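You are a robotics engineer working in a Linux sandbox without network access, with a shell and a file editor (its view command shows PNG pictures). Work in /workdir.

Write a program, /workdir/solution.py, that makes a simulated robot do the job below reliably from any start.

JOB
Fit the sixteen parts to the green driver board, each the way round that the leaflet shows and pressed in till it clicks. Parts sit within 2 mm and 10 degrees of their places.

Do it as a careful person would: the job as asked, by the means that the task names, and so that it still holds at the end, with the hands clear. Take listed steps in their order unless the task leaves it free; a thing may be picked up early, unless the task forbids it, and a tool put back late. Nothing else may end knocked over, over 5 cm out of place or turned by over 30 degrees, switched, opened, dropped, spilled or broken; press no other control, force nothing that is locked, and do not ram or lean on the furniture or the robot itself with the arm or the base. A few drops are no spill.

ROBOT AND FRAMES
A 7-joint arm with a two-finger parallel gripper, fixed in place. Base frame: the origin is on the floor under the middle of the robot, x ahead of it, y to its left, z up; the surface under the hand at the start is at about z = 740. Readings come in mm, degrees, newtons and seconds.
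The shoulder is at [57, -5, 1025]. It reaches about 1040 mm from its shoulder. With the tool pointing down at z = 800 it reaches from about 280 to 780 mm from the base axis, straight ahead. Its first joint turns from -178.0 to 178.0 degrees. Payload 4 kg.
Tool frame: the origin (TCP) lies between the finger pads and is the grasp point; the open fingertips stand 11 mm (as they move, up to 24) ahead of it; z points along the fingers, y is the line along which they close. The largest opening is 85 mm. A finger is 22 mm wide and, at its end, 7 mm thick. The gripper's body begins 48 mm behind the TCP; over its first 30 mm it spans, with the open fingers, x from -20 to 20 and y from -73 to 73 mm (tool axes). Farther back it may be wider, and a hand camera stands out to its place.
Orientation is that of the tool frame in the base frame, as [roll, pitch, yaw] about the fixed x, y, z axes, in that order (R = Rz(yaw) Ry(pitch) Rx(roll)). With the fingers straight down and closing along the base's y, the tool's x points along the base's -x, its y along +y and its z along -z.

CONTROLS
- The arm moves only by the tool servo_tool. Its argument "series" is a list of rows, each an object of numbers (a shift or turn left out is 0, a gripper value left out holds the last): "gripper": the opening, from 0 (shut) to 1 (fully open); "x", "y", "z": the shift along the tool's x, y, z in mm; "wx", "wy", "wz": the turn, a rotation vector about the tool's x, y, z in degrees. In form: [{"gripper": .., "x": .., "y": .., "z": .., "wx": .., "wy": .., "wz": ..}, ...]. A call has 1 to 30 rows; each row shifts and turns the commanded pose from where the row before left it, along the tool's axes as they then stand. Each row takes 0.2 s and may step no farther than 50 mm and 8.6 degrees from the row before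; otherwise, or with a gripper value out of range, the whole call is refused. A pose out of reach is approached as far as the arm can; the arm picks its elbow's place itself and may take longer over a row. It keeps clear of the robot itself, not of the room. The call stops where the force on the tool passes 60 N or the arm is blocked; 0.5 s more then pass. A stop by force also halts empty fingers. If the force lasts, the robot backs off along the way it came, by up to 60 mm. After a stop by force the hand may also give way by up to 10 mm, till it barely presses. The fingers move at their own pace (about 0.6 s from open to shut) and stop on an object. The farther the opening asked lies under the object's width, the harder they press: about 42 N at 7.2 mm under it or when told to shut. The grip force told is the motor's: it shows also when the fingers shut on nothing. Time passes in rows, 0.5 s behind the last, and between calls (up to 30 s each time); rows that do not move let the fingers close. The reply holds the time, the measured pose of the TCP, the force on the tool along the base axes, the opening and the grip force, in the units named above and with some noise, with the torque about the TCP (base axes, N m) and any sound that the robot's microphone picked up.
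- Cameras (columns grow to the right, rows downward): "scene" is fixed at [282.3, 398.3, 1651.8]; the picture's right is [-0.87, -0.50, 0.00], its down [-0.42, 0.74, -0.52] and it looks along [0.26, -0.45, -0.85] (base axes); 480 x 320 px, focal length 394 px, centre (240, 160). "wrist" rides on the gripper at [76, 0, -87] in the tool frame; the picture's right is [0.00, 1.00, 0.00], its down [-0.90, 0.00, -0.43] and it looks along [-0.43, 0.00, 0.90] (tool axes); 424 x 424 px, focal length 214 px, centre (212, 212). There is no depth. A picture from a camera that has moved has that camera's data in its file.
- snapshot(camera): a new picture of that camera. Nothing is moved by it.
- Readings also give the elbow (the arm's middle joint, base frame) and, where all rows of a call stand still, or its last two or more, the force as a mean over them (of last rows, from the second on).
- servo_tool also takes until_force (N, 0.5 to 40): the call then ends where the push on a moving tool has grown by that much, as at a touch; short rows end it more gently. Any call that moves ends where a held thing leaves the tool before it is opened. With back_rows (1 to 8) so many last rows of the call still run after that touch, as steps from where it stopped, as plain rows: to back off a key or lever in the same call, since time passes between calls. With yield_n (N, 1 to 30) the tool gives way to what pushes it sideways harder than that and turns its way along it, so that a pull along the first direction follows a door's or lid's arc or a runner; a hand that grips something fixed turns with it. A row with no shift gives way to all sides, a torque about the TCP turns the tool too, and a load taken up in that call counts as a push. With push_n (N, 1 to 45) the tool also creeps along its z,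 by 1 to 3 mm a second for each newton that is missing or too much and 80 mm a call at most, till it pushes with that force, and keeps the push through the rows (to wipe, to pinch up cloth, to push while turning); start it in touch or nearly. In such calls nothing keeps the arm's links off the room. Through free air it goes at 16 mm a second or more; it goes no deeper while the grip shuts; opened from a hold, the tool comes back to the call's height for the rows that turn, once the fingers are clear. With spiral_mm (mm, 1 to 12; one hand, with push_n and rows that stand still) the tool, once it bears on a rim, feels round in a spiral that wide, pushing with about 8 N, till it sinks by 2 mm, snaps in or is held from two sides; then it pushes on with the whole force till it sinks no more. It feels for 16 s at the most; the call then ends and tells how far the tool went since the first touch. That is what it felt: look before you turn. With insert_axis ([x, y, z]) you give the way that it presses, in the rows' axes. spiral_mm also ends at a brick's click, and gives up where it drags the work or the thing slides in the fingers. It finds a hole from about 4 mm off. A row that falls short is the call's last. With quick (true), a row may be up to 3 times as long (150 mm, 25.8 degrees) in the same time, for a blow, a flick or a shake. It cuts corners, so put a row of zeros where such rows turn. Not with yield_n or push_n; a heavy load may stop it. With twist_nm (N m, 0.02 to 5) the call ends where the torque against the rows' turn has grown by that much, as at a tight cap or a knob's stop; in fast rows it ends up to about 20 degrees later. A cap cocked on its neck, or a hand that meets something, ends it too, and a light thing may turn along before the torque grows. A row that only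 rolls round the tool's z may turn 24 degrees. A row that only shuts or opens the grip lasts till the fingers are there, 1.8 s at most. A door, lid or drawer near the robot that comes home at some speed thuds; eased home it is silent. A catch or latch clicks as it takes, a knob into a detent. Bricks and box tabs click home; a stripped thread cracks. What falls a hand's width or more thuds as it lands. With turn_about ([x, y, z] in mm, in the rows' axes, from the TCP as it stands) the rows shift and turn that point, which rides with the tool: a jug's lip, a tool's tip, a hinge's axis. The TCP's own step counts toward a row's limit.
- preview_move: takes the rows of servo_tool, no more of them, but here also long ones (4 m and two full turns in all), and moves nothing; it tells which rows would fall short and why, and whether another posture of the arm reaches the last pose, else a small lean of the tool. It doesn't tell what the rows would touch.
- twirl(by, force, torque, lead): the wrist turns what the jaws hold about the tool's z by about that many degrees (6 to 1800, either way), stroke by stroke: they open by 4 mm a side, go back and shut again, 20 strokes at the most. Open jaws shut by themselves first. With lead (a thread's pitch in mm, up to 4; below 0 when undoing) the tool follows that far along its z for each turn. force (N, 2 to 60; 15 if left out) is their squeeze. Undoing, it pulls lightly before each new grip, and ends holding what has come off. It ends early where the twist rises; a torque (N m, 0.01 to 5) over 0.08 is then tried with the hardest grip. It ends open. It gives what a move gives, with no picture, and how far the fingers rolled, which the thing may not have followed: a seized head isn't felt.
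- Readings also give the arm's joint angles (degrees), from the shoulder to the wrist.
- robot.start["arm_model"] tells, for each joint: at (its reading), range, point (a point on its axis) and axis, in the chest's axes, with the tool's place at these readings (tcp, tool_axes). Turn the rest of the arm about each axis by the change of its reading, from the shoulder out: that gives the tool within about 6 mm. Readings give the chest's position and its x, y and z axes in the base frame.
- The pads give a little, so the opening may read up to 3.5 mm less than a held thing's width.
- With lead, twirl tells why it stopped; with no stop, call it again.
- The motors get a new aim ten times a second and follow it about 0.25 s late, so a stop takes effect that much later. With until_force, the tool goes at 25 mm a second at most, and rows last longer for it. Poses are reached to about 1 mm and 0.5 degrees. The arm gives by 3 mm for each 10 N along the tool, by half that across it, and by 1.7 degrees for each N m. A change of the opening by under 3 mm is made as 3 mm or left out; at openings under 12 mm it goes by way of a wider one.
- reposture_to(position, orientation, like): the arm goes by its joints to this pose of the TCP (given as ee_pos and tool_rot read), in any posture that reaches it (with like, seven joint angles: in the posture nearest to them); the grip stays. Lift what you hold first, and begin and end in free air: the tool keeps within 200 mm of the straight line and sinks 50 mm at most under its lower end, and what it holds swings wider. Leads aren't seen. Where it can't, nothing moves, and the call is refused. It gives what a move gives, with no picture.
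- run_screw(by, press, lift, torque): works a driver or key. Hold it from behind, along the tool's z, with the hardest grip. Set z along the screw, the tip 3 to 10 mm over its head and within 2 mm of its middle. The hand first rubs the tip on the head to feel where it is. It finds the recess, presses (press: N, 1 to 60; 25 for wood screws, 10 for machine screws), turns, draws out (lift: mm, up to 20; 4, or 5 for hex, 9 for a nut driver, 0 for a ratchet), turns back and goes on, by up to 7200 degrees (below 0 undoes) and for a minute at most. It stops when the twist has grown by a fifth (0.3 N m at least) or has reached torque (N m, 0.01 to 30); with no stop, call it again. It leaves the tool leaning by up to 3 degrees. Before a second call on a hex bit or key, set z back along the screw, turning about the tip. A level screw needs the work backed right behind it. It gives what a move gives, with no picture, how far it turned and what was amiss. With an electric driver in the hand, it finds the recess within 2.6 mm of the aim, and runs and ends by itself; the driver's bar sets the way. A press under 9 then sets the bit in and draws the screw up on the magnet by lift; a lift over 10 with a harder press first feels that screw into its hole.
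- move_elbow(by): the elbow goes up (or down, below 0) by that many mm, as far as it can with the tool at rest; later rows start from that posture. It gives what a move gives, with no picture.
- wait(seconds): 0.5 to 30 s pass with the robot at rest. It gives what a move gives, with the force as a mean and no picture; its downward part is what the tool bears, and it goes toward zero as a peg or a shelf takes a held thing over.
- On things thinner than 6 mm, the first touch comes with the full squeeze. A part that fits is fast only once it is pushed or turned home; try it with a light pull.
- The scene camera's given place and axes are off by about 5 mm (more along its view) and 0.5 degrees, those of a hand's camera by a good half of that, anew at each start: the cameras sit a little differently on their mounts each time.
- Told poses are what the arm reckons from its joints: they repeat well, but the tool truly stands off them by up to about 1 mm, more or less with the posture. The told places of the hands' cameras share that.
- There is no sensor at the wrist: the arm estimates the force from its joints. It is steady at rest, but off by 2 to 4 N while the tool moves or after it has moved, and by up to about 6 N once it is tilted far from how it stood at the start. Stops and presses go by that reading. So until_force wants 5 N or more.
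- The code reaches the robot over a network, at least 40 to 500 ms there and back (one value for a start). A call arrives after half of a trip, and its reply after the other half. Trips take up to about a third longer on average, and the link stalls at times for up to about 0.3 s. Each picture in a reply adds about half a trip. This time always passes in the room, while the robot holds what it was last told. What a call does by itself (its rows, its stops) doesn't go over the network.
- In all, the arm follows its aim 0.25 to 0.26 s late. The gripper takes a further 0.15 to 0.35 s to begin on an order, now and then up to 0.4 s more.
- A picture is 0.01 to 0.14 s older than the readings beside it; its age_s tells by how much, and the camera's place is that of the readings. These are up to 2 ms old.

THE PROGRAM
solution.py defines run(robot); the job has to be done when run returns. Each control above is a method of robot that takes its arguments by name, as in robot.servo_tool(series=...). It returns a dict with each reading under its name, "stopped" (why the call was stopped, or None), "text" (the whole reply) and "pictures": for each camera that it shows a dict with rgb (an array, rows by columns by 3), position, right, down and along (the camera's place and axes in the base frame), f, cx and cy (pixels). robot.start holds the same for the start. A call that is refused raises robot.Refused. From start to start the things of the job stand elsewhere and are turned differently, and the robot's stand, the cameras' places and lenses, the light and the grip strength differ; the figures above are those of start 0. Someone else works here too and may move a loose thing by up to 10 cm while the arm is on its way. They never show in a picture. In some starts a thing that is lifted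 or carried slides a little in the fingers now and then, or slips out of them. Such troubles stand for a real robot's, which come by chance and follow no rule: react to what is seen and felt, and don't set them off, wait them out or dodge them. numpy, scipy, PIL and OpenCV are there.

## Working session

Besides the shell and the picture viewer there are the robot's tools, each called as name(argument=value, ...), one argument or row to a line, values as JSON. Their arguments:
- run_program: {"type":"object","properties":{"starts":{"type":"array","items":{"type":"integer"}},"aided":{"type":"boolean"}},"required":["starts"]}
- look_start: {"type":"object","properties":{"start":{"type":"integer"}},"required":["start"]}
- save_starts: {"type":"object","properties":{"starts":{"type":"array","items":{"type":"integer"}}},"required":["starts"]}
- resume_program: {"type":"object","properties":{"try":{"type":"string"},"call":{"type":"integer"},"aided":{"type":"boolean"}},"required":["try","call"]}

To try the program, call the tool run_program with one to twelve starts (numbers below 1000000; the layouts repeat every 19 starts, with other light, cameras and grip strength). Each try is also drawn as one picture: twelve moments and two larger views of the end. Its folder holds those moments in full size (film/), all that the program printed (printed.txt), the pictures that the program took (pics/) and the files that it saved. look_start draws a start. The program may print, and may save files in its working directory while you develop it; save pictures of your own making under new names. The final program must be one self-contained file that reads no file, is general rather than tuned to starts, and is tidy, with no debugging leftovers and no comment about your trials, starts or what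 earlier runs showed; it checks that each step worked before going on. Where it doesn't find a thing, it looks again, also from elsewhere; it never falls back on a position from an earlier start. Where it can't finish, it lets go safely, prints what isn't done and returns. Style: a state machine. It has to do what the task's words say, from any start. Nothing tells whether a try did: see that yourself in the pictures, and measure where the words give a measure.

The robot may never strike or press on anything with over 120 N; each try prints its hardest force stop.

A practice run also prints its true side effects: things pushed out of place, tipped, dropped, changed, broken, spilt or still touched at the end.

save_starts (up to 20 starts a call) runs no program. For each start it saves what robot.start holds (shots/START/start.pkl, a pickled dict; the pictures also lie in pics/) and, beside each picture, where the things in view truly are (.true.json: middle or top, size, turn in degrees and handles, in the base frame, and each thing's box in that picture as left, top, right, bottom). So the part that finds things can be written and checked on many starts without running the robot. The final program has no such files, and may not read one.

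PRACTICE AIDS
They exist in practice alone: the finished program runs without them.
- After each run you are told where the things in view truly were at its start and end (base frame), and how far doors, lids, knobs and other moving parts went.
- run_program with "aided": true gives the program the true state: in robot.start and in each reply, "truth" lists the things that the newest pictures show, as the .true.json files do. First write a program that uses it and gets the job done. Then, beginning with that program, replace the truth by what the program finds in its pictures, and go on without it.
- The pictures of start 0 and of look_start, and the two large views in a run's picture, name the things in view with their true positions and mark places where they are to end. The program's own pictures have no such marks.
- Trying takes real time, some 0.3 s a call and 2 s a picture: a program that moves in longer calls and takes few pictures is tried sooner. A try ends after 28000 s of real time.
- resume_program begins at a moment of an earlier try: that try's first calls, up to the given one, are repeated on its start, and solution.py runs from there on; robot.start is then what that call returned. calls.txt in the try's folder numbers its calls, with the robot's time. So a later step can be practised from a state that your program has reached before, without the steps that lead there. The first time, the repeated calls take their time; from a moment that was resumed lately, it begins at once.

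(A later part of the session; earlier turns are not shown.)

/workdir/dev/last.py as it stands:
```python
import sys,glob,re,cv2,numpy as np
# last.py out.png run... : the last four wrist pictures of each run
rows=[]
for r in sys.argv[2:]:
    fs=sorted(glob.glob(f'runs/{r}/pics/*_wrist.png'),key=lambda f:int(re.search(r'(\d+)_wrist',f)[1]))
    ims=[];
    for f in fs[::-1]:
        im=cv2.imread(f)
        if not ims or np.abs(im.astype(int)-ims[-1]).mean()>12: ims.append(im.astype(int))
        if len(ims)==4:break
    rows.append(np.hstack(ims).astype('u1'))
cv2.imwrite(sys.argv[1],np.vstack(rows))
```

View /tmp/l.png

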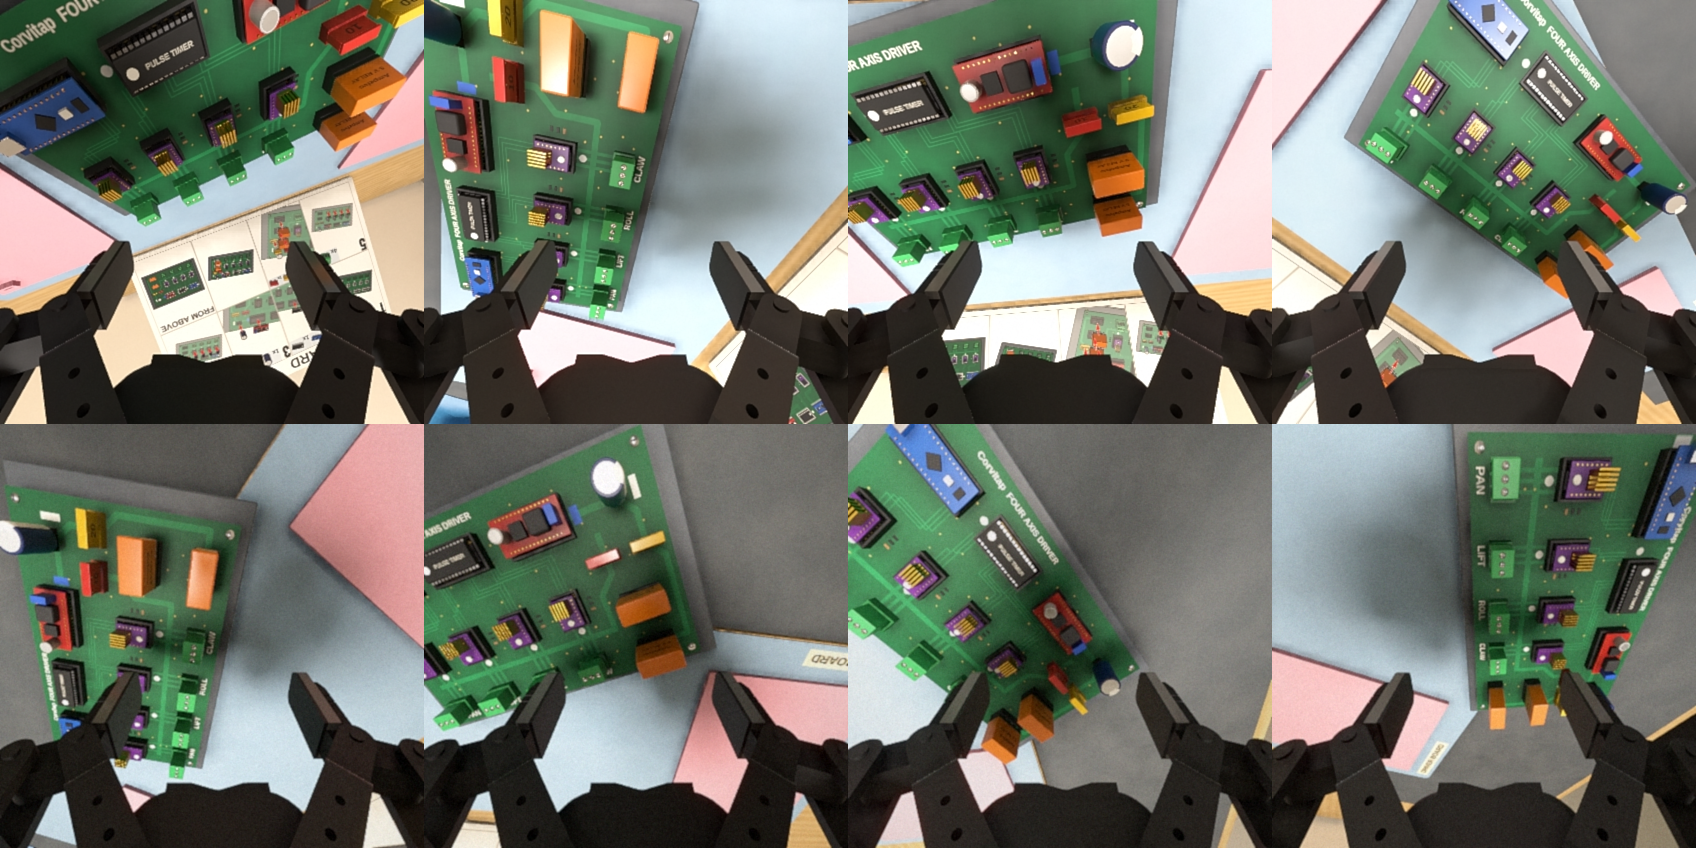

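View /workdir/runs/032_start39/film.png

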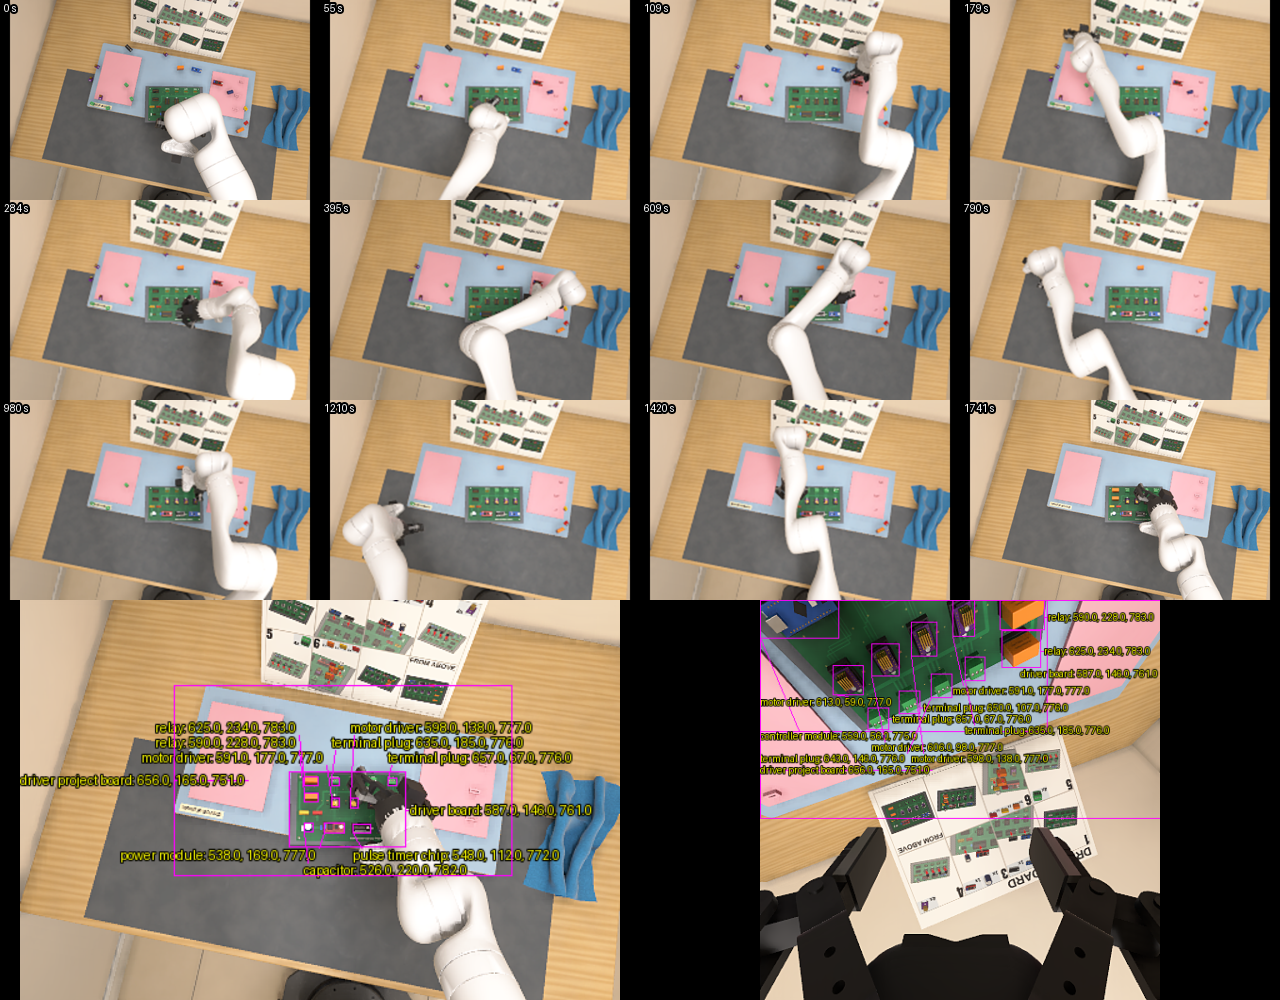

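```bash
cd /workdir; cat src/b_shape.py src/c_things.py src/d_fit.py
```

```text
# --------------------------------------------------------------------------- shapes

COLOURS = {
    "black": (39, 36, 34), "grey": (80, 76, 73), "metal": (145, 134, 124), "white": (190, 181, 170),
    "gold": (118, 84, 34), "yellow": (187, 142, 34), "orange": (170, 87, 32), "red": (162, 47, 40),
    "maroon": (105, 33, 28), "purple": (72, 39, 76), "navy": (49, 50, 77), "blue": (47, 66, 116), "green": (56, 107, 58),
}
MATERIALS = list(COLOURS)
FACES = 12
NORMALS = np.array([-X, X, -Y, Y, -Z, Z])
SECTORS = np.radians((np.arange(FACES - 2) + 0.5) * 360 / (FACES - 2) - 180)
ROUND_NORMALS = np.vstack([-Z, Z, np.c_[np.cos(SECTORS), np.sin(SECTORS), 0 * SECTORS]])


class Solid:
    """A box, an upright cylinder ("round"), a box turned by 45 degrees ("diamond") or a row of pins."""

    def __init__(self, material, x, y, z, form="box", pins=None):
        spans = [(-s, s) if np.isscalar(s) else s for s in (x, y, z)]
        self.lo, self.hi = np.sort(np.array(spans, float)).T
        self.material, self.form, self.pins = material, form, pins

    def shifted(self, shift):
        return Solid(self.material, *zip(self.lo + shift, self.hi + shift), self.form, self.pins)

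    def tips(self):
        """The corners, or for a round solid points on its two rims."""
        if self.form == "box":
            return corners(self.lo, self.hi)
        bearings = np.radians(np.arange(0, 360, 22.5 if self.form == "round" else 90))
        ring = np.array([(math.cos(b), math.sin(b), z) for b in bearings for z in (-1, 1)])
        return (self.lo + self.hi + ring * (self.hi - self.lo)) / 2

    def hit(self, origin, rays, inverse):
        """Ray lengths to this solid (inf for a miss) and the faces that the rays meet."""
        middle, half = (self.lo + self.hi) / 2, (self.hi - self.lo) / 2
        o = (origin - middle).astype("f4")
        half = half.astype("f4")
        if self.form == "diamond":
            eighth = turn(45 * Z).astype("f4")
            o, half = eighth @ o, half * np.float32([0.7071, 0.7071, 1])
            inverse = 1 / (np.tensordot(eighth, rays, 1) + 1e-9)
        base = inverse * -o[:, None, None]
        spread = np.abs(inverse) * half[:, None, None]
        near, far = base - spread, base + spread
        if self.form == "round":
            a = rays[0] ** 2 + rays[1] ** 2 + 1e-9
            b = (o[0] * rays[0] + o[1] * rays[1]) / a
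            root = b * b - (o[0] ** 2 + o[1] ** 2 - half[0] ** 2) / a
            chord = np.sqrt(np.maximum(root, 0))
            length = np.maximum(-b - chord, near[2])
            inside = (root > 0) & (length < np.minimum(chord - b, far[2]))
            bearing = np.arctan2(o[1] + length * rays[1], o[0] + length * rays[0])
            sector = np.minimum((bearing / np.pi + 1) / 2 * (FACES - 2), FACES - 3).astype("i2")
            face = np.where(length == near[2], rays[2] < 0, 2 + sector)
        else:
            length = np.maximum(np.maximum(near[0], near[1]), near[2])
            leave = np.minimum(np.minimum(far[0], far[1]), far[2])
            inside = length < leave
            face = np.where(length == near[2], 4 + int(o[2] > 0), np.where(length == near[1], 2 + int(o[1] > 0), int(o[0] > 0)))
            if self.pins:
                count, width = self.pins
                axis = int(half[1] > half[0])
                pitch = (2 * half[axis] - width) / (count - 1)
                a, b = ((o[axis] + half[axis] + t * rays[axis]) / pitch for t in (length, leave))
                inside &= np.floor(np.maximum(a, b)) > np.minimum(a, b) - width / pitch
        return np.where(inside & (length > 0), length, np.inf), face


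class Shape:
    """A rigid set of solids that can be drawn as a camera sees it."""

    def __init__(self, solids):
        self.solids = solids
        self.corners = corners([s.lo for s in solids], [s.hi for s in solids])
        self.lo, self.hi = self.corners.min((0, 1)), self.corners.max((0, 1))
        self.middle = (self.lo + self.hi) / 2
        self.radius = np.linalg.norm(self.hi - self.lo) / 2
        self.material = np.repeat([MATERIALS.index(s.material) for s in solids], FACES)
        self.normals = np.vstack([ROUND_NORMALS if s.form == "round" else np.tile(NORMALS, (2, 1)) for s in solids])

    def hull(self):
        return spatial.ConvexHull(np.vstack([s.tips() for s in self.solids]))

    def tips(self):
        return self.hull.points[self.hull.vertices]

    def window(self, view, pose, margin):
        """The pixel window (left, top, right, bottom) round the shape, or None if it is out of sight."""
        uv, depth = view.project(pose @ self.corners.reshape(-1, 3))
        if depth.min() < 20:
            return None
        lo = np.maximum(np.floor(uv.min(0) - margin), 0).astype(int)
        hi = np.minimum(np.ceil(uv.max(0) + margin), view.size).astype(int)
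        return (*lo, *hi) if (hi - lo).min() > 2 * margin else None

    def may_cover(self, view, pose, window):
        uv, depth = view.project(pose @ corners(self.lo, self.hi))
        return depth.max() > 10 and (uv.min(0) < window[2:]).all() and (uv.max(0) > window[:2]).all()

    def draw(self, view, pose, window, fine=1):
        """Face numbers (-1 for none) and depths in a window, with fine x fine rays to a pixel."""
        left, top, right, bottom = window
        row, column = np.ogrid[:(bottom - top) * fine, :(right - left) * fine]
        u = left + (column + (row % fine + 0.5) / fine) / fine
        v = top + (row + 1 - (column % fine + 0.5) / fine) / fine
        camera = pose.inv() @ view.camera
        x, y = ((u - view.centre[0]) / view.f).astype("f4"), ((v - view.centre[1]) / view.f).astype("f4")
        axes = camera.R.astype("f4")[:, :, None, None]
        rays = axes[:, 0] * x + axes[:, 1] * y + axes[:, 2]
        inverse = 1 / (rays + np.float32(1e-9))
        label, depth = np.full(x.shape, -1, "i4"), np.full(x.shape, np.inf, "f4")
        uv, ahead = view.project(pose @ self.corners)
        uv[ahead.min(1) < 10, :2] = (left, top), (right, bottom)
        uv = np.clip(uv, -1e5, 1e5)
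        first = np.maximum((uv.min(1) - (left, top)) * fine - 1, 0).astype(int)
        last = np.minimum((uv.max(1) - (left, top)) * fine + 2, x.shape[::-1]).astype(int)
        for number, (solid, a, b) in enumerate(zip(self.solids, first, last)):
            if b[0] > a[0] and b[1] > a[1]:
                part = np.s_[..., a[1]:b[1], a[0]:b[0]]
                length, face = solid.hit(camera.t, rays[part], inverse[part])
                nearer = length < depth[part]
                np.copyto(depth[part], length, where=nearer)
                np.copyto(label[part], face + number * FACES, where=nearer)
        return label, depth


# --------------------------------------------------------------------------- the parts and the board
#
# A part's origin lies at its pin tips, and its axes are those of the board when it is fitted as the leaflet shows.
# The board's x runs to the right and its y up in the leaflet's view from above; z = 0 is the top of the sockets.

def pair(make):
    return [solid for side in (1, -1) for solid in make(side)]


def header(length, row, reach, count):
    """The two pin rows under a module, along x."""
    return pair(lambda s: [Solid("black", length, (s * row - 1.27, s * row + 1.27), (6, 8.5)),
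                           Solid("gold", reach, (s * row - 0.35, s * row + 0.35), (0, 10.6), pins=(count, 0.8))])


def fuse(colour):
    return [Solid(colour, 9.4, 1.75, (6.1, 17.6)), Solid(colour, 9.4, 2.4, (17.6, 19)),
            Solid("metal", 7.3, 0.35, (0, 6.1), pins=(2, 5.2))]


SHAPES = {kind: Shape(solids) for kind, solids in {
    "controller": [Solid("blue", 21.7, 9, (8.4, 10.1)), *header(18.65, 7.6, 16.7, 14),
                   Solid("metal", (-23.8, -14.4), 4, (10.1, 13.8)), Solid("black", 4.75, 4.75, (10.1, 11.2), "diamond"),
                   Solid("white", (8, 12.1), 1.85, (10.1, 12.1)), Solid("black", (15.15, 18.85), 2.75, (10.1, 11.3))],
    "chip": [Solid("black", 17.8, 6.9, (6, 10.2)), Solid("white", (-16.1, -10.9), 2.6, (9.8, 10.6), "round"),
             Solid("metal", (-7.2, 14.2), 1.1, (9.8, 10.5), pins=(11, 1.3)),
             *pair(lambda s: [Solid("metal", 16.7, (s * 7.7, s * 8.1), (0, 6), pins=(14, 0.9)),
                              Solid("metal", 17.1, (s * 6.9, s * 8.1), (5.4, 8.6), pins=(14, 1.4))])],
    "capacitor": [Solid("navy", 7.8, 7.8, (6, 29.6), "round"), Solid("metal", 6.4, 6.4, (28, 29.8), "round"),
                  Solid("white", (-4.8, 8.1), 6.45, (6.1, 29.55), "round"), Solid("white", (3.8, 7.5), 2.8, (28, 29.9)),
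                  Solid("metal", 4.1, 0.45, (0, 6), pins=(2, 0.7))],
    "power module": [Solid("maroon", 21.15, 10.15, (8.5, 10.35)), *header(18.65, 8.8, 16.8, 14),
                     Solid("metal", (-20.05, -12.05), 4, (10.35, 20), "round"), Solid("black", (-10.5, -1.3), 4.4, (10.35, 14.2)),
                     Solid("black", (1, 13.05), 5.8, (10.35, 17)), Solid("blue", (14.8, 19.6), 4.65, (10.35, 20.1))],
    "driver": [Solid("purple", 7.55, 10.05, (8.45, 10.25)), Solid("gold", 4.7, (-0.45, 9.35), (10.25, 20.6)),
               Solid("white", 2.1, (-8.8, -4.6), (10.25, 12.1), "round"),
               *pair(lambda s: [Solid("black", (s * 5.1, s * 7.55), 9.9, (6, 8.45)),
                                Solid("gold", (s * 5.9, s * 6.65), 8.3, (0, 10.6), pins=(8, 0.9))])],
    "plug": [Solid("green", 7.8, (-7.35, 5.3), (6.1, 19.7)), Solid("green", 6.8, 3.8, (0, 6.1)),
             Solid("black", 6.8, (-7.6, -7.3), (9, 15.9), pins=(3, 3.6)),
             *[Solid("metal", (x - 1.5, x + 1.5), (-3, 0), (18.7, 20.1), "round") for x in (-5, 0, 5)]],
    "relay": [Solid("orange", 14.2, 6.25, (9.2, 31.7)), Solid("black", 14.2, 6.25, (6.2, 9.2)),
              *pair(lambda s: [Solid("metal", 11, (s * 3.65, s * 4.15), (0, 6.2), pins=(4, 2.6))])],
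    "yellow fuse": fuse("yellow"),
    "red fuse": fuse("red"),
}.items()}


def twins(kind):
    """The turns of a part after which it looks and fits the same."""
    return [np.eye(3), turn(180 * Z)] if kind in ("relay", "yellow fuse", "red fuse") else [np.eye(3)]


@functools.cache
def weight_middle(kind):
    solids = SHAPES[kind].solids
    volumes = [np.prod(s.hi - s.lo) * (1 if s.form == "box" and not s.pins else 0.6) for s in solids]
    return np.average([(s.lo + s.hi) / 2 for s in solids], 0, volumes)


def socket_shape(colour, x, y, bar=0.0):
    """An open box of these half sizes, with a bar between its two grooves."""
    solids = [Solid("gold", x - 2.4, y - 2.4, (-6.9, -6.4))]
    for outer, inner, top in ((0, 1.25, 0), (1.25, 2.4, -0.6)):
        solids += pair(lambda s: [Solid(colour, x - outer, (s * (y - outer), s * (y - inner)), (-6.9, top)),
                                  Solid(colour, (s * (x - outer), s * (x - inner)), y - inner, (-6.9, top))])
    if bar:
        solids.append(Solid(colour, *((x - 2.4, bar) if x > y else (bar, y - 2.4)), (-6.9, 0)))
    return Shape(solids)


class Socket:
    """A place on the board for one kind of part."""

    def __init__(self, kind, x, y, shape):
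        self.kind, self.shape = kind, shape
        self.mouth, self.home = Pose(t=(x, y, 0)), Pose(t=(x, y, -6))


SQUARE = np.array([(1, 1, 0), (-1, 1, 0), (-1, -1, 0), (1, -1, 0)])
BOARD_SHAPE = Shape([Solid("grey", (-124, 126), 80, (-24, -13)), Solid("green", (-107, 109), 70, (-13, -7))])
BOARD_UNDERSIDE = np.vstack([*np.linspace((1, 0, -22) + SQUARE * (125, 80, 0), (1, 0, -22) + np.roll(SQUARE, 1, 0) * (125, 80, 0), 200),
                             *[(1, 0, -24) + corner * (113, 68, 0) + SQUARE * 7 for corner in SQUARE]])
COLUMNS = (-89, -49, -9, 31)
SOCKETS = [
    Socket("controller", -81, 44, socket_shape("black", 21.75, 11.05, 5.65)),
    Socket("chip", -25, 44, socket_shape("black", 20.4, 11.1, 5.65)),
    Socket("capacitor", 85, 46, socket_shape("black", 7, 3.5)),
    Socket("power module", 33, 44, socket_shape("black", 21.8, 12.45, 6.95)),
    *[Socket("driver", x, -10, socket_shape("black", 9.9, 12.95, 4.45)) for x in COLUMNS],
    *[Socket("plug", x, -54, socket_shape("green", 9.85, 6.8)) for x in COLUMNS],
    Socket("yellow fuse", 95, 14, socket_shape("yellow", 10.2, 3.7)),
    Socket("red fuse", 67, 14, socket_shape("red", 10.2, 3.7)),
    *[Socket("relay", 81, y, socket_shape("black", 13.75, 7.3, 1.95)) for y in (-18, -54)],
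]
# --------------------------------------------------------------------------- pictures and pose fitting

CAMERA_IN_TOOL = Pose(np.array([[0, 1, 0], [-0.9026, 0, -0.4305], [-0.4305, 0, 0.9026]]).T, (76, 0, -87))
PALETTE = np.array(list(COLOURS.values()), "f4")


def pad_tip(gap):
    """How far the fingertips stand ahead of the TCP at this opening."""
    return 24.0 - 57.2 + math.sqrt(57.2 ** 2 - (gap / 2 - 5.5) ** 2)


def pad_shape(gap):
    """The two finger pads in the tool frame, as they show in pictures."""
    g, x, z = gap / 2, (-10.95, 9.55), (pad_tip(gap) - 36.4, pad_tip(gap) - 0.4)
    return Shape(pair(lambda s: [Solid("black", x, (s * g, s * (g + 2.25)), z), Solid("grey", x, (s * (g + 2.25), s * (g + 7.8)), z)]))


def link_shape(gap):
    """The links behind the pads and the palm, as far as the wrist camera can see them."""
    g, tip = gap / 2, pad_tip(gap)
    return Shape([Solid("black", 20, 40, (-70, -46)),
                  *pair(lambda s: [Solid("black", 8, (s * (g + 7.6), s * (g + 15)), (tip - 45, tip - 7)),
                                   Solid("black", 20, (s * (g + 2), s * (g + 30)), (tip - 55, tip - 36)),
                                   Solid("black", 20, (s * g / 2, s * 75), (-70, tip - 46))])])


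@functools.lru_cache(64)
def finger_depths(gap, mount, f, size):
    """The depth of the gripper in each pixel of a wrist picture."""
    lens = Lens(CAMERA_IN_TOOL @ mount, f, size)
    return np.minimum(*(shape(gap).draw(lens, Pose(), (0, 0, *size))[1] for shape in (pad_shape, link_shape)))


class Lens:
    """A pinhole camera."""

    def __init__(self, camera, f, size):
        self.camera, self.f, self.size, self.centre = camera, f, size, np.array(size) / 2

    def project(self, points):
        q = (points - self.camera.t) @ self.camera.R
        return q[..., :2] / np.maximum(q[..., 2:], 1e-3) * self.f + self.centre, q[..., 2]

    def rays(self, uv):
        """Directions, of depth 1, through these pixel positions."""
        xy = (np.asarray(uv, float) - self.centre) / self.f
        return xy @ self.camera.R[:, :2].T + self.camera.R[:, 2]

    def on_level(self, uv, z):
        rays = self.rays(uv)
        return self.camera.t + rays * (z - self.camera.t[2]) / rays[..., 2:]


class View(Lens):
    """A wrist picture; mount is the camera's true pose in its told frame."""

    def __init__(self, picture, gap, mount=Pose()):
        u, _, vt = np.linalg.svd(np.c_[picture["right"], picture["down"], picture["along"]])
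        self.told, self.rgb = Pose(u @ vt, picture["position"]), np.asarray(picture["rgb"])
        super().__init__(self.told, picture["f"], self.rgb.shape[1::-1])
        self.centre = np.array([picture["cx"], picture["cy"]])
        self.tool, self.gap = self.told @ CAMERA_IN_TOOL.inv(), gap
        self.remount(mount)

    def remount(self, mount):
        self.mount, self.camera = mount, self.told @ mount
        self.fingers = finger_depths(round(self.gap), mount, self.f, self.size)

    def nearest(self, bodies, window, fingers=True):
        """The depth, in a window, of the nearest of the fingers and these shapes at their poses."""
        depth = self.fingers[window[1]:window[3], window[0]:window[2]] + (0 if fingers else np.inf)
        for shape, pose in bodies:
            if shape.may_cover(self, pose, window):
                depth = np.minimum(depth, shape.draw(self, pose, window)[1])
        return depth


def blur(image, sigma):
    return cv2.GaussianBlur(image, (0, 0), sigma, borderType=cv2.BORDER_REPLICATE).reshape(image.shape)


def grow(mask, pixels):
    disc = cv2.getStructuringElement(cv2.MORPH_ELLIPSE, (2 * pixels + 1,) * 2)
    return cv2.dilate(mask.astype("u1"), disc) > 0


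class Patch:
    """A shape drawn over its part of a picture, with the colours of faces and backdrop fitted to the picture."""

    LENS_BLUR = 0.45

    def __init__(self, view, shape, pose, window, others=(), soft=0.7, fine=2, stiffness=1.0, fingers=True):
        left, top, right, bottom = self.window = window
        self.view, self.shape, self.pose, self.fine = view, shape, pose, fine
        self.sigma = math.hypot(soft, self.LENS_BLUR)
        crop = np.s_[top:bottom, left:right]
        raw = view.rgb[crop].astype("f4")
        self.seen = blur(raw, soft)
        reach = int(round(1 + 1.5 * soft))

        label, depth = shape.draw(view, pose, window, fine)
        self.faces = np.unique(label[label >= 0])
        self.shares = self.spread(label)
        self.cover = self.shares.sum(2)
        depth = depth.reshape(bottom - top, fine, right - left, fine).min((1, 3))
        body = np.isfinite(depth)
        self.depth = np.where(body, depth, cv2.erode(depth, np.ones((2 * reach + 3,) * 2, "u1")))

        other = view.nearest(others, window, fingers)
        hidden = grow(other < np.where(body, depth - 0.5, self.depth + 12), reach - 1)
        self.used = grow(body, reach) & ~hidden & np.isfinite(self.depth)
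        self.shown = float(self.cover[~hidden].sum())
        if self.shown < 12:
            return

        outside = (~grow(body, reach - 1) & ~hidden).astype("f4")[..., None]
        sums = np.dstack([raw * outside, outside])
        sums = blur(sums, 1.3 * soft + 0.3) + 0.01 * blur(sums, 3 * soft + 1) + 1e-5 * sums.mean((0, 1))
        self.backdrop = sums[..., :3] / (sums[..., 3:] + 1e-12)

        shares = self.shares[self.used]
        target = (self.seen - (1 - self.cover[..., None]) * self.backdrop)[self.used]
        nominal = PALETTE[shape.material[self.faces]]
        nominal = nominal * (0.85 + 0.15 * (shape.normals[self.faces] @ pose.R[2]))[:, None].astype("f4")
        guess = shares @ nominal
        nominal *= np.clip((guess * target).sum() / ((guess * guess).sum() + 1e-6), 0.6, 2)
        self.solver = np.linalg.inv(shares.T @ shares + stiffness * np.eye(len(nominal), dtype="f4"))
        self.colours = self.solver @ (shares.T @ target + stiffness * nominal)
        self.error = target - shares @ self.colours
        self.weight = 1 / (1 + (self.error ** 2).sum(1) / 30 ** 2)
        self.misfit = -float(np.log(self.weight).mean())

    def spread(self, label):
        """The share that each visible face has in each pixel, blurred like the picture."""
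        rows, columns = np.nonzero(label >= 0)
        height, width, count = label.shape[0] // self.fine, label.shape[1] // self.fine, max(len(self.faces), 1)
        face = np.minimum(np.searchsorted(self.faces, label[rows, columns]), count - 1)
        index = (rows // self.fine * width + columns // self.fine) * count + face
        shares = np.bincount(index, minlength=height * width * count).astype("f4") / self.fine ** 2
        return blur(shares.reshape(height, width, count), self.sigma)

    def slopes(self):
        """How the drawn pixels change with a twist of the pose: an array of pixels x colours x 6."""
        painted = self.shares @ self.colours
        rows, columns = np.nonzero(self.used)
        gradient = []
        for dx, dy in ((1, 0), (0, 1)):
            of_paint, of_cover = (cv2.Sobel(a, cv2.CV_32F, dx, dy, ksize=1, scale=0.5)[rows, columns] for a in (painted, self.cover))
            gradient.append(of_paint - of_cover[:, None] * self.backdrop[rows, columns])
        view, depth = self.view, self.depth[rows, columns][:, None]
        uv = np.c_[columns + self.window[0], rows + self.window[1]] + 0.5
        xy = (uv - view.centre) / view.f
        arm = view.camera.t + view.rays(uv) * depth - self.pose.t
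        self.centre = self.pose.t + arm.mean(0)
        slopes = 0
        for axis in (0, 1):
            shift = (view.camera.R[:, axis] - xy[:, axis:axis + 1] * view.camera.R[:, 2]) * view.f / depth
            slopes = slopes - gradient[axis][:, :, None] * np.hstack([shift, np.cross(arm, shift)])[:, None, :]
        return slopes

    def equations(self, wary=False):
        """Normal equations of the twist, scaled so that their inverse is roughly a covariance.

        Wary ones do not trust what the picture tells about distance and lean, which shading falsifies.
        """
        slopes, shares = self.slopes().reshape(-1, 18), self.shares[self.used]
        slopes = slopes - shares @ (self.solver @ (shares.T @ slopes))
        weighted = (slopes * (self.weight / 30 ** 2)[:, None]).reshape(-1, 6)
        matrix, vector = weighted.T @ slopes.reshape(-1, 6), weighted.T @ self.error.ravel()
        if wary:
            sight = Pose(swing(Z, self.centre - self.view.camera.t), self.centre)
            damping = np.eye(6) + matrix @ np.linalg.inv(information(sight, self.pose.t, (0.12, 0.12, 3), (5, 5, 0.6)))
            matrix, vector = np.linalg.solve(damping, matrix), np.linalg.solve(damping, vector)
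        return matrix, vector


def patch_of(view, shape, pose, others=(), soft=0.7, **options):
    window = shape.window(view, pose, int(4 + 3 * soft))
    if window is None:
        return None
    patch = Patch(view, shape, pose, window, others, soft, **options)
    return patch if patch.shown >= 12 else None


def lever(origin, point):
    """Turns a twist about origin into the same twist about point."""
    matrix = np.eye(6)
    matrix[:3, 3:] = -skew(point - origin)
    return matrix


def information(frame, origin, shifts, angles):
    """The information matrix, for twists about origin, of these deviations along and about the axes of frame."""
    chain = np.kron(np.eye(2), frame.R.T) @ lever(origin, frame.t)
    return chain.T @ np.diag(1 / np.r_[shifts, np.radians(angles)] ** 2) @ chain


def twist_to(pose, goal):
    return np.r_[goal.t - pose.t, np.radians(turn_of(goal.R @ pose.R.T))]
```

```bash
cd /workdir && cat src/e_board.py src/f_ground.py
```

```text
# --------------------------------------------------------------------------- finding the board

TABLE, TRAY, FOAM, BOARD_TOP = 740.0, 749.0, 755.0, 773.0
BOARD_MISFIT, BOARD_WEIGHT = 0.5, 12.5
CELL = 4.0
FIELD = np.stack(np.meshgrid(np.arange(240, 1040, CELL), np.arange(-680, 800, CELL), indexing="ij"), -1)


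def tones(rgb):
    """Log brightness and the two log colour ratios (red and blue against green)."""
    logs = np.log(np.asarray(rgb, "f4") + 14)
    return np.stack([logs.mean(-1), logs[..., 0] - logs[..., 1], logs[..., 2] - logs[..., 1]], -1)


def sample(image, uv):
    return cv2.remap(image, (uv - 0.5).astype("f4"), None, cv2.INTER_LINEAR)


def from_above(views, z, test):
    """For each cell of the field at height z, the share of the views in which its colour passes the test."""
    votes = weights = 1e-3
    for view in views:
        uv, depth = view.project(np.dstack([FIELD, np.full(FIELD.shape[:2], z)]))
        clear = (~grow(np.isfinite(view.fingers), 6)).astype("f4")
        weight = sample(clear, uv) * (depth > 50) * (200 / np.maximum(depth, 50)) ** 2
        votes = votes + weight * sample(test(tones(blur(view.rgb, 1))).astype("f4"), uv)
        weights = weights + weight
    return (votes / (weights + 0.02)).astype("f4")


def best_match(image, boxes, yaws, reach):
    """Where a pattern of weighted rectangles (weight, x, y, half x, half y) fits the field best: place, yaw, score."""
    steps = np.arange(-(reach // CELL), reach // CELL + 1) * CELL
    grid = np.stack(np.meshgrid(steps, steps, indexing="ij"), -1)
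    best = (None, None, -math.inf)
    for yaw in yaws:
        local, pattern = grid @ turn(yaw * Z)[:2, :2], 0
        for weight, *box in boxes:
            pattern = pattern + weight * np.clip((box[2:] - np.abs(local - box[:2])) / CELL + 0.5, 0, 1).prod(-1)
        scores = cv2.filter2D(image, -1, pattern.astype("f4"), borderType=cv2.BORDER_CONSTANT) / np.maximum(pattern, 0).sum()
        cell = np.unravel_index(scores.argmax(), scores.shape)
        if scores[cell] > best[2]:
            best = (FIELD[cell], yaw, scores[cell])
    return best


def is_green(tone):
    return (tone[..., 1] < -0.15) & (tone[..., 2] < -0.1)


def spot_board(views):
    """The rough pose of the board, from its green with the sockets as holes in it; None if it is not in the views."""
    green = from_above(views, BOARD_TOP - 5, is_green)
    boxes = [(2, 0, 0, 108, 70), (-1, 0, 0, 122, 84)]
    boxes += [(-3, *s.mouth.t[:2], *s.shape.hi[:2]) for s in SOCKETS if s.kind != "plug"]
    _, yaw, _ = best_match(green, boxes, range(0, 360, 6), 150)
    place, yaw, score = best_match(green, boxes, yaw + np.arange(-4, 5), 150)
    return Pose(turn(yaw * Z), (*place, BOARD_TOP)) if score > 0.3 else None


def sockets_in_view(view, board):
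    """The sockets whose middles the view shows, the nearest first."""
    uv, depth = view.project(board @ np.array([s.mouth.t for s in SOCKETS]))
    inside = ((uv > 0) & (uv < view.size)).all(1) & (depth < 300)
    return [SOCKETS[i] for i in np.argsort(depth) if inside[i] and view.fingers[int(uv[i, 1]), int(uv[i, 0])] > depth[i]]


def outline_equations(view, board, socket, fitted, others, reach=14):
    """Normal equations of a socket's twist from where its outline matches a hole in the green, within reach pixels."""
    pose = board @ socket.mouth
    bodies = [(socket.shape, pose)] + ([(SHAPES[socket.kind], board @ fitted[socket])] if socket in fitted else [])
    window = socket.shape.window(view, pose, 2 * reach)
    if window is None or socket.kind == "plug":
        return None
    crop = np.s_[window[1]:window[3], window[0]:window[2]]
    body = np.any([shape.draw(view, at, window)[0] >= 0 for shape, at in bodies], 0)
    clear = ~grow(np.isfinite(view.nearest(others, window)), 3)
    if (body & clear).sum() < 0.6 * body.sum() or not body.any():
        return None
    holes = np.where(is_green(tones(blur(view.rgb[crop], 0.8))), -1, 1) * clear
    pattern = 2.0 * body - grow(body, 4)
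    scores = cv2.matchTemplate(np.pad(holes, reach).astype("f4"), pattern.astype("f4"), cv2.TM_CCORR)
    scores = blur(scores, 1.2)
    offset = np.array(np.unravel_index(scores.argmax(), scores.shape))[::-1] - reach
    uv, depth = view.project(pose.t)
    xy = (uv - view.centre) / view.f
    slopes = np.hstack([(view.camera.R[:, :2] - np.outer(view.camera.R[:, 2], xy)).T * view.f / depth, np.zeros((2, 3))])
    return slopes, offset


def fit_board(views, board, softs, fitted={}, others=(), calibrate=False, limit=10):
    """Refines the board's pose and, if asked, the camera's mount. Gives the pose, the mount and the mean misfit.

    Each entry of softs is one step: a blur for a fit of the sockets' faces, or None for a match of their outlines.
    fitted maps a socket to the pose of its part on the board, and others are the shapes and poses of things in the way.
    """
    mount, misfits = views[0].mount, [1.0]
    for soft in softs:
        prior = np.diag([0.05] * 3 + [300.0] * 3 + ([0.05] * 3 + [1e4] * 3) * calibrate)
        bodies = [(SHAPES[s.kind], board @ pose) for s, pose in fitted.items()] + list(others)
        matrix, vector, misfits, rows, offsets = prior.copy(), np.zeros(len(prior)), [1.0], [], []
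        for view in views:
            sockets = sorted(sockets_in_view(view, board), key=lambda s: s in fitted)
            for socket in sockets[:limit] if soft else sockets:
                pose = board @ socket.mouth
                chain = lever(board.t, pose.t)
                if calibrate:
                    chain = np.hstack([chain, -lever(view.camera.t, pose.t) @ np.kron(np.eye(2), view.told.R)])
                if soft is None:
                    if match := outline_equations(view, board, socket, fitted, others):
                        rows.append(match[0] @ chain)
                        offsets.append(match[1])
                elif patch := patch_of(view, socket.shape, pose, bodies, soft, stiffness=2 + 4 * soft ** 2):
                    a, b = patch.equations()
                    matrix += chain.T @ a @ chain
                    vector += chain.T @ b
                    misfits.append(patch.misfit)
            if calibrate and soft and view in views[:5]:
                pads = patch_of(view, pad_shape(view.gap), view.tool, [(link_shape(view.gap), view.tool)], soft, stiffness=2 + 4 * soft ** 2, fingers=False)
                chain = np.hstack([np.zeros((6, 6)), -lever(view.camera.t, view.tool.t) @ np.kron(np.eye(2), view.told.R)])
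                a, b = pads.equations()
                matrix += chain.T @ a @ chain
                vector += chain.T @ b
        step = np.linalg.solve(matrix, vector)
        for scale in (8, 4, 2, 1.5, 1.5) if rows else ():
            weights = 1 / (1 + ((offsets - np.array(rows) @ step) ** 2).sum(1) / scale ** 2)
            step = np.linalg.solve(prior + np.einsum("n,nij,nik->jk", weights, rows, rows), np.einsum("n,nij,ni->j", weights, rows, offsets))
        board = board.nudged(step[:6])
        if calibrate:
            mount = mount.nudged(step[6:])
            for view in views:
                view.remount(mount)
    return board, mount, float(np.median(misfits))


def adjust_board(views, board, socket, fitted, others):
    """The board's pose, which is known but for a little, as the views show it around a socket. Also gives the sockets' misfits."""
    known, mouth = board, board @ socket.mouth
    prior = information(mouth, known.t, (1.2, 1.2, 0.4), (0.2, 0.2, 0.5))
    for soft in (2.2, 1.5, 1, 0.7, 0.7):
        bodies = [(SHAPES[s.kind], board @ pose) for s, pose in fitted.items()] + list(others)
        terms, misfits = [], []
        for view in views:
            for near in sorted(sockets_in_view(view, board), key=lambda s: np.linalg.norm(s.mouth.t - socket.mouth.t) + 60 * (s in fitted))[:9]:
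                pose = board @ near.mouth
                if patch := patch_of(view, near.shape, pose, bodies, soft, stiffness=2 + 4 * soft ** 2):
                    (a, b), chain = patch.equations(wary=True), lever(board.t, pose.t)
                    terms.append((chain.T @ a @ chain, chain.T @ b, 0.3 if near in fitted else 1))
                    misfits.append(patch.misfit)
        weights = np.array([trust for _, _, trust in terms])
        for _ in range(3):
            step = np.linalg.solve(prior + sum(w * a for w, (a, _, _) in zip(weights, terms)),
                                   prior @ twist_to(board, known) + sum(w * b for w, (_, b, _) in zip(weights, terms)))
            weights = [trust / (1 + (b - a @ step) @ np.linalg.solve(a + 1e-3 * prior, b - a @ step) / 6) for a, b, trust in terms]
        board = board.nudged(step)
    return board, misfits


def looks_empty(views, board, socket, fitted):
    """Whether the bare socket explains the views much better than its part does."""
    others, mouth = [(SHAPES[s.kind], board @ pose) for s, pose in fitted.items() if s is not socket], board @ socket.mouth
    ratios = []
    for view in views:
        bare = patch_of(view, socket.shape, mouth, others, 0.9, stiffness=5)
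        part = patch_of(view, SHAPES[socket.kind], board @ fitted[socket], others + [(socket.shape, mouth)], 0.9, stiffness=5)
        if bare and part and bare.shown > 0.7 * bare.cover.sum() and part.shown > 0.5 * part.cover.sum():
            ratios.append(bare.misfit / part.misfit)
    return bool(ratios) and np.median(ratios) < 0.42


def slid(board, seen, point):
    """The board's pose, moved only in its own plane to agree with a seen pose at this point."""
    change = Pose(t=-point) @ board.inv() @ seen @ Pose(t=point)
    return board @ Pose(turn(turn_of(change.R) * Z / 2), point + change.t * (1, 1, 0)) @ Pose(t=-point)


def pressed(board, point, force, relief):
    """The pose into which the board tips, where it juts out over the tray, while a force bears on this point of it."""
    bottom, points = BOARD_SHAPE.lo[2], board @ BOARD_UNDERSIDE
    floor = relief.under(points) + relief.clearance(points) - (BOARD_UNDERSIDE[:, 2] - bottom)
    load = board @ (point * force / (force + BOARD_WEIGHT))
    plane = optimize.linprog([*load[:2], 1], -np.c_[points[:, :2], np.ones(len(points))], -floor, bounds=(None, None)).x
    normal, foot = unit(np.array([*-plane[:2], 1])), board @ (0, 0, bottom)
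    if angle_between(normal, board.R[:, 2]) < 1.5:
        return board
    return Pose(swing(board.R[:, 2], normal) @ board.R, (*foot[:2], plane @ (*foot[:2], 1))) @ Pose(t=(0, 0, -bottom))


# --------------------------------------------------------------------------- the ground that the parts lie on
#
# The tray's and the leaflet's frames lie on the table, with x away from the robot.

PADS = [((-111, 112.5), (160, 324.5)), ((-74.5, 112.5), (-320, -160))]
HOLDERS = [((80, 92), (-299, -281)), ((14.5, 26.5), (-292, -268)), ((-45.5, -33.5), (-292, -268))]
TRAY_SHAPE = Shape([Solid("white", 150, 350, (0, TRAY - TABLE)), *[Solid("red", x, y, (0, FOAM - TABLE)) for x, y in PADS],
                    *[Solid("red", x, y, (0, FOAM + 7 - TABLE)) for x, y in HOLDERS]])
LABEL_SHAPE = Shape([Solid("white", (-144, -124), (239, 339), (0, TRAY - TABLE))])
LEAFLET_SHAPE = Shape([Solid("white", (0, 20), 216, (0, 300))])
LEAFLET_LEAN = 29
TABLE_TOP = ((-350, 330), (-620, 600))


def is_pink(tone):
    return (tone[..., 1] > 0.08) & (tone[..., 2] > -0.14)


def is_pale(tone):
    return (tone[..., 0] > 4.85) & (tone[..., 2] > -0.2)


def is_cloth(tone):
    return (tone[..., 1] - tone[..., 2] < -0.36) & (tone[..., 2] > 0)


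def find_tray(views):
    """The tray's pose, from its two pink pads; None if they are not in the views."""
    boxes = [(weight, np.mean(x), np.mean(y), np.ptp(x) / 2 + rim, np.ptp(y) / 2 + rim) for x, y in PADS for weight, rim in ((2, 0), (-1, 16))]
    place, yaw, score = best_match(from_above(views, FOAM, is_pink), boxes, range(-12, 13, 2), 360)
    if score < 0.4:
        return None
    steps = np.linspace(0.05, 0.95, 14)[:, None]
    rims = [np.array([[x[i], y[j], FOAM - TABLE] for i, j in ((0, 0), (1, 0), (1, 1), (0, 1), (0, 0))]) for x, y in PADS]
    points = np.array([a + steps * (b - a) for rim in rims for a, b in zip(rim, rim[1:])])
    outward = np.array([np.cross(unit(side[1] - side[0]), Z) for side in points])[:, None]
    reds = [tones(blur(view.rgb, 0.7))[..., :2].sum(2) for view in views]

    def frame(p):
        return Pose(turn(p[2] / 5 * Z), (*p[:2], TABLE))

    def dullness(p, reach):
        total = 0
        for view, red in zip(views, reds):
            inner, outer = (view.project(frame(p) @ (points + side * reach * outward))[0] for side in (-1, 1))
            shown = np.minimum(*(sample(np.isinf(view.fingers).astype("f4"), uv) for uv in (inner, outer))) > 0.99
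            total -= np.clip(sample(red, inner) - sample(red, outer), 0, 0.3)[shown].sum()
        return total

    best = np.array([*place, 5 * yaw])
    for reach in (5, 1.5):
        best = optimize.minimize(dullness, best, (reach,), "Nelder-Mead", options={
            "initial_simplex": best + reach * np.vstack([np.zeros(3), np.eye(3)]), "xatol": 0.15, "fatol": 1}).x
    return frame(best)


def find_leaflet(views, tray):
    """The pose of the leaflet that leans behind the tray; None if it is not in the views."""
    pale = from_above(views, TABLE, is_pale)
    pale[(FIELD - tray.t[:2]) @ tray.R[:2, 0] < TRAY_SHAPE.hi[0] + 10] = 0
    place, yaw, score = best_match(pale, [(2, 10, 0, 10, 210), (-1, 2, 0, 18, 240)], range(-16, 17), 260)
    return Pose(turn(yaw * Z) @ turn(LEAFLET_LEAN * Y), (*place, TABLE)) if score > 0.4 else None


class Relief:
    """The height of everything on the table, on a grid of 1 mm."""

    ORIGIN, SIZE = FIELD[0, 0].astype(int), tuple(int(n * CELL) for n in FIELD.shape[:2])

    def __init__(self, heights):
        self.heights = heights

    def with_bodies(self, bodies):
        heights = self.heights.copy()
        for shape, pose in bodies:
            points, middle, distance = pose @ shape.tips, pose @ shape.middle, 100 * shape.radius
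            lo = np.maximum(points.min(0)[:2].astype(int) - 1 - self.ORIGIN, 0)
            hi = np.minimum(points.max(0)[:2].astype(int) + 2 - self.ORIGIN, self.SIZE)
            if (hi > lo).all():
                lens = Lens(Pose(np.c_[Y, X, -Z], middle + distance * Z), distance, self.SIZE)
                lens.centre = (middle[:2] - self.ORIGIN + 0.5)[::-1]
                area = heights[lo[0]:hi[0], lo[1]:hi[1]]
                np.maximum(area, middle[2] + distance - shape.draw(lens, pose, (*lo[::-1], *hi[::-1]))[1], out=area)
        return Relief(heights)

    def widened(self, margin):
        return Relief(cv2.dilate(self.heights, cv2.getStructuringElement(cv2.MORPH_ELLIPSE, (2 * margin + 1,) * 2)))

    def under(self, points):
        cell = np.clip(np.rint(points[..., :2]).astype(int) - self.ORIGIN, 0, np.subtract(self.SIZE, 1))
        return self.heights[cell[..., 0], cell[..., 1]]

    def clearance(self, points):
        """How far the lowest of these points (along the last axis but one) is above the relief."""
        return (points[..., 2] - self.under(points)).min(-1)


class Ground:
    """What stands fixed on the table: the tray, the leaflet and the cloth."""

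    def __init__(self, views, tray, leaflet):
        self.tray, self.leaflet = tray, leaflet
        local = (FIELD - tray.t[:2]) @ tray.R[:2, :2]
        cloth = (from_above(views, TABLE + 8, is_cloth) > 0.4) & (np.abs(local) > TRAY_SHAPE.hi[:2] + 12).any(2)
        cloth = cv2.morphologyEx(cloth.astype("u1"), cv2.MORPH_OPEN, np.ones((7, 7), "u1"))
        for outline in cv2.findContours(grow(cloth, 3).astype("u1"), cv2.RETR_EXTERNAL, cv2.CHAIN_APPROX_SIMPLE)[0]:
            cv2.fillConvexPoly(cloth, cv2.convexHull(outline), 1)
        cloth = cloth > 0
        behind = (FIELD - leaflet.t[:2]) @ np.c_[unit(leaflet.R[:2, 0]), leaflet.R[:2, 1]]
        on_table = np.all([(lo < local[..., i]) & (local[..., i] < hi) for i, (lo, hi) in enumerate(TABLE_TOP)], 0)
        self.open = on_table & ~cloth & ~((behind[..., 0] > 0) & (np.abs(behind[..., 1]) < LEAFLET_SHAPE.hi[1]))
        heights = np.where(local[..., 1] > TABLE_TOP[1][1], 2000, np.where(cloth, TABLE + 25, TABLE)).astype("f4")
        relief = Relief(np.kron(heights, np.ones((int(CELL),) * 2, "f4")))
        self.relief = relief.with_bodies([(TRAY_SHAPE, tray), (LEAFLET_SHAPE, leaflet)])

    def is_open(self, points):
        """Whether a part could lie at these places."""
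        cell = np.rint((points[..., :2] - FIELD[0, 0]) / CELL).astype(int)
        inside = ((cell >= 0) & (cell < FIELD.shape[:2])).all(-1)
        return inside & self.open[cell[..., 0] * inside, cell[..., 1] * inside]
```

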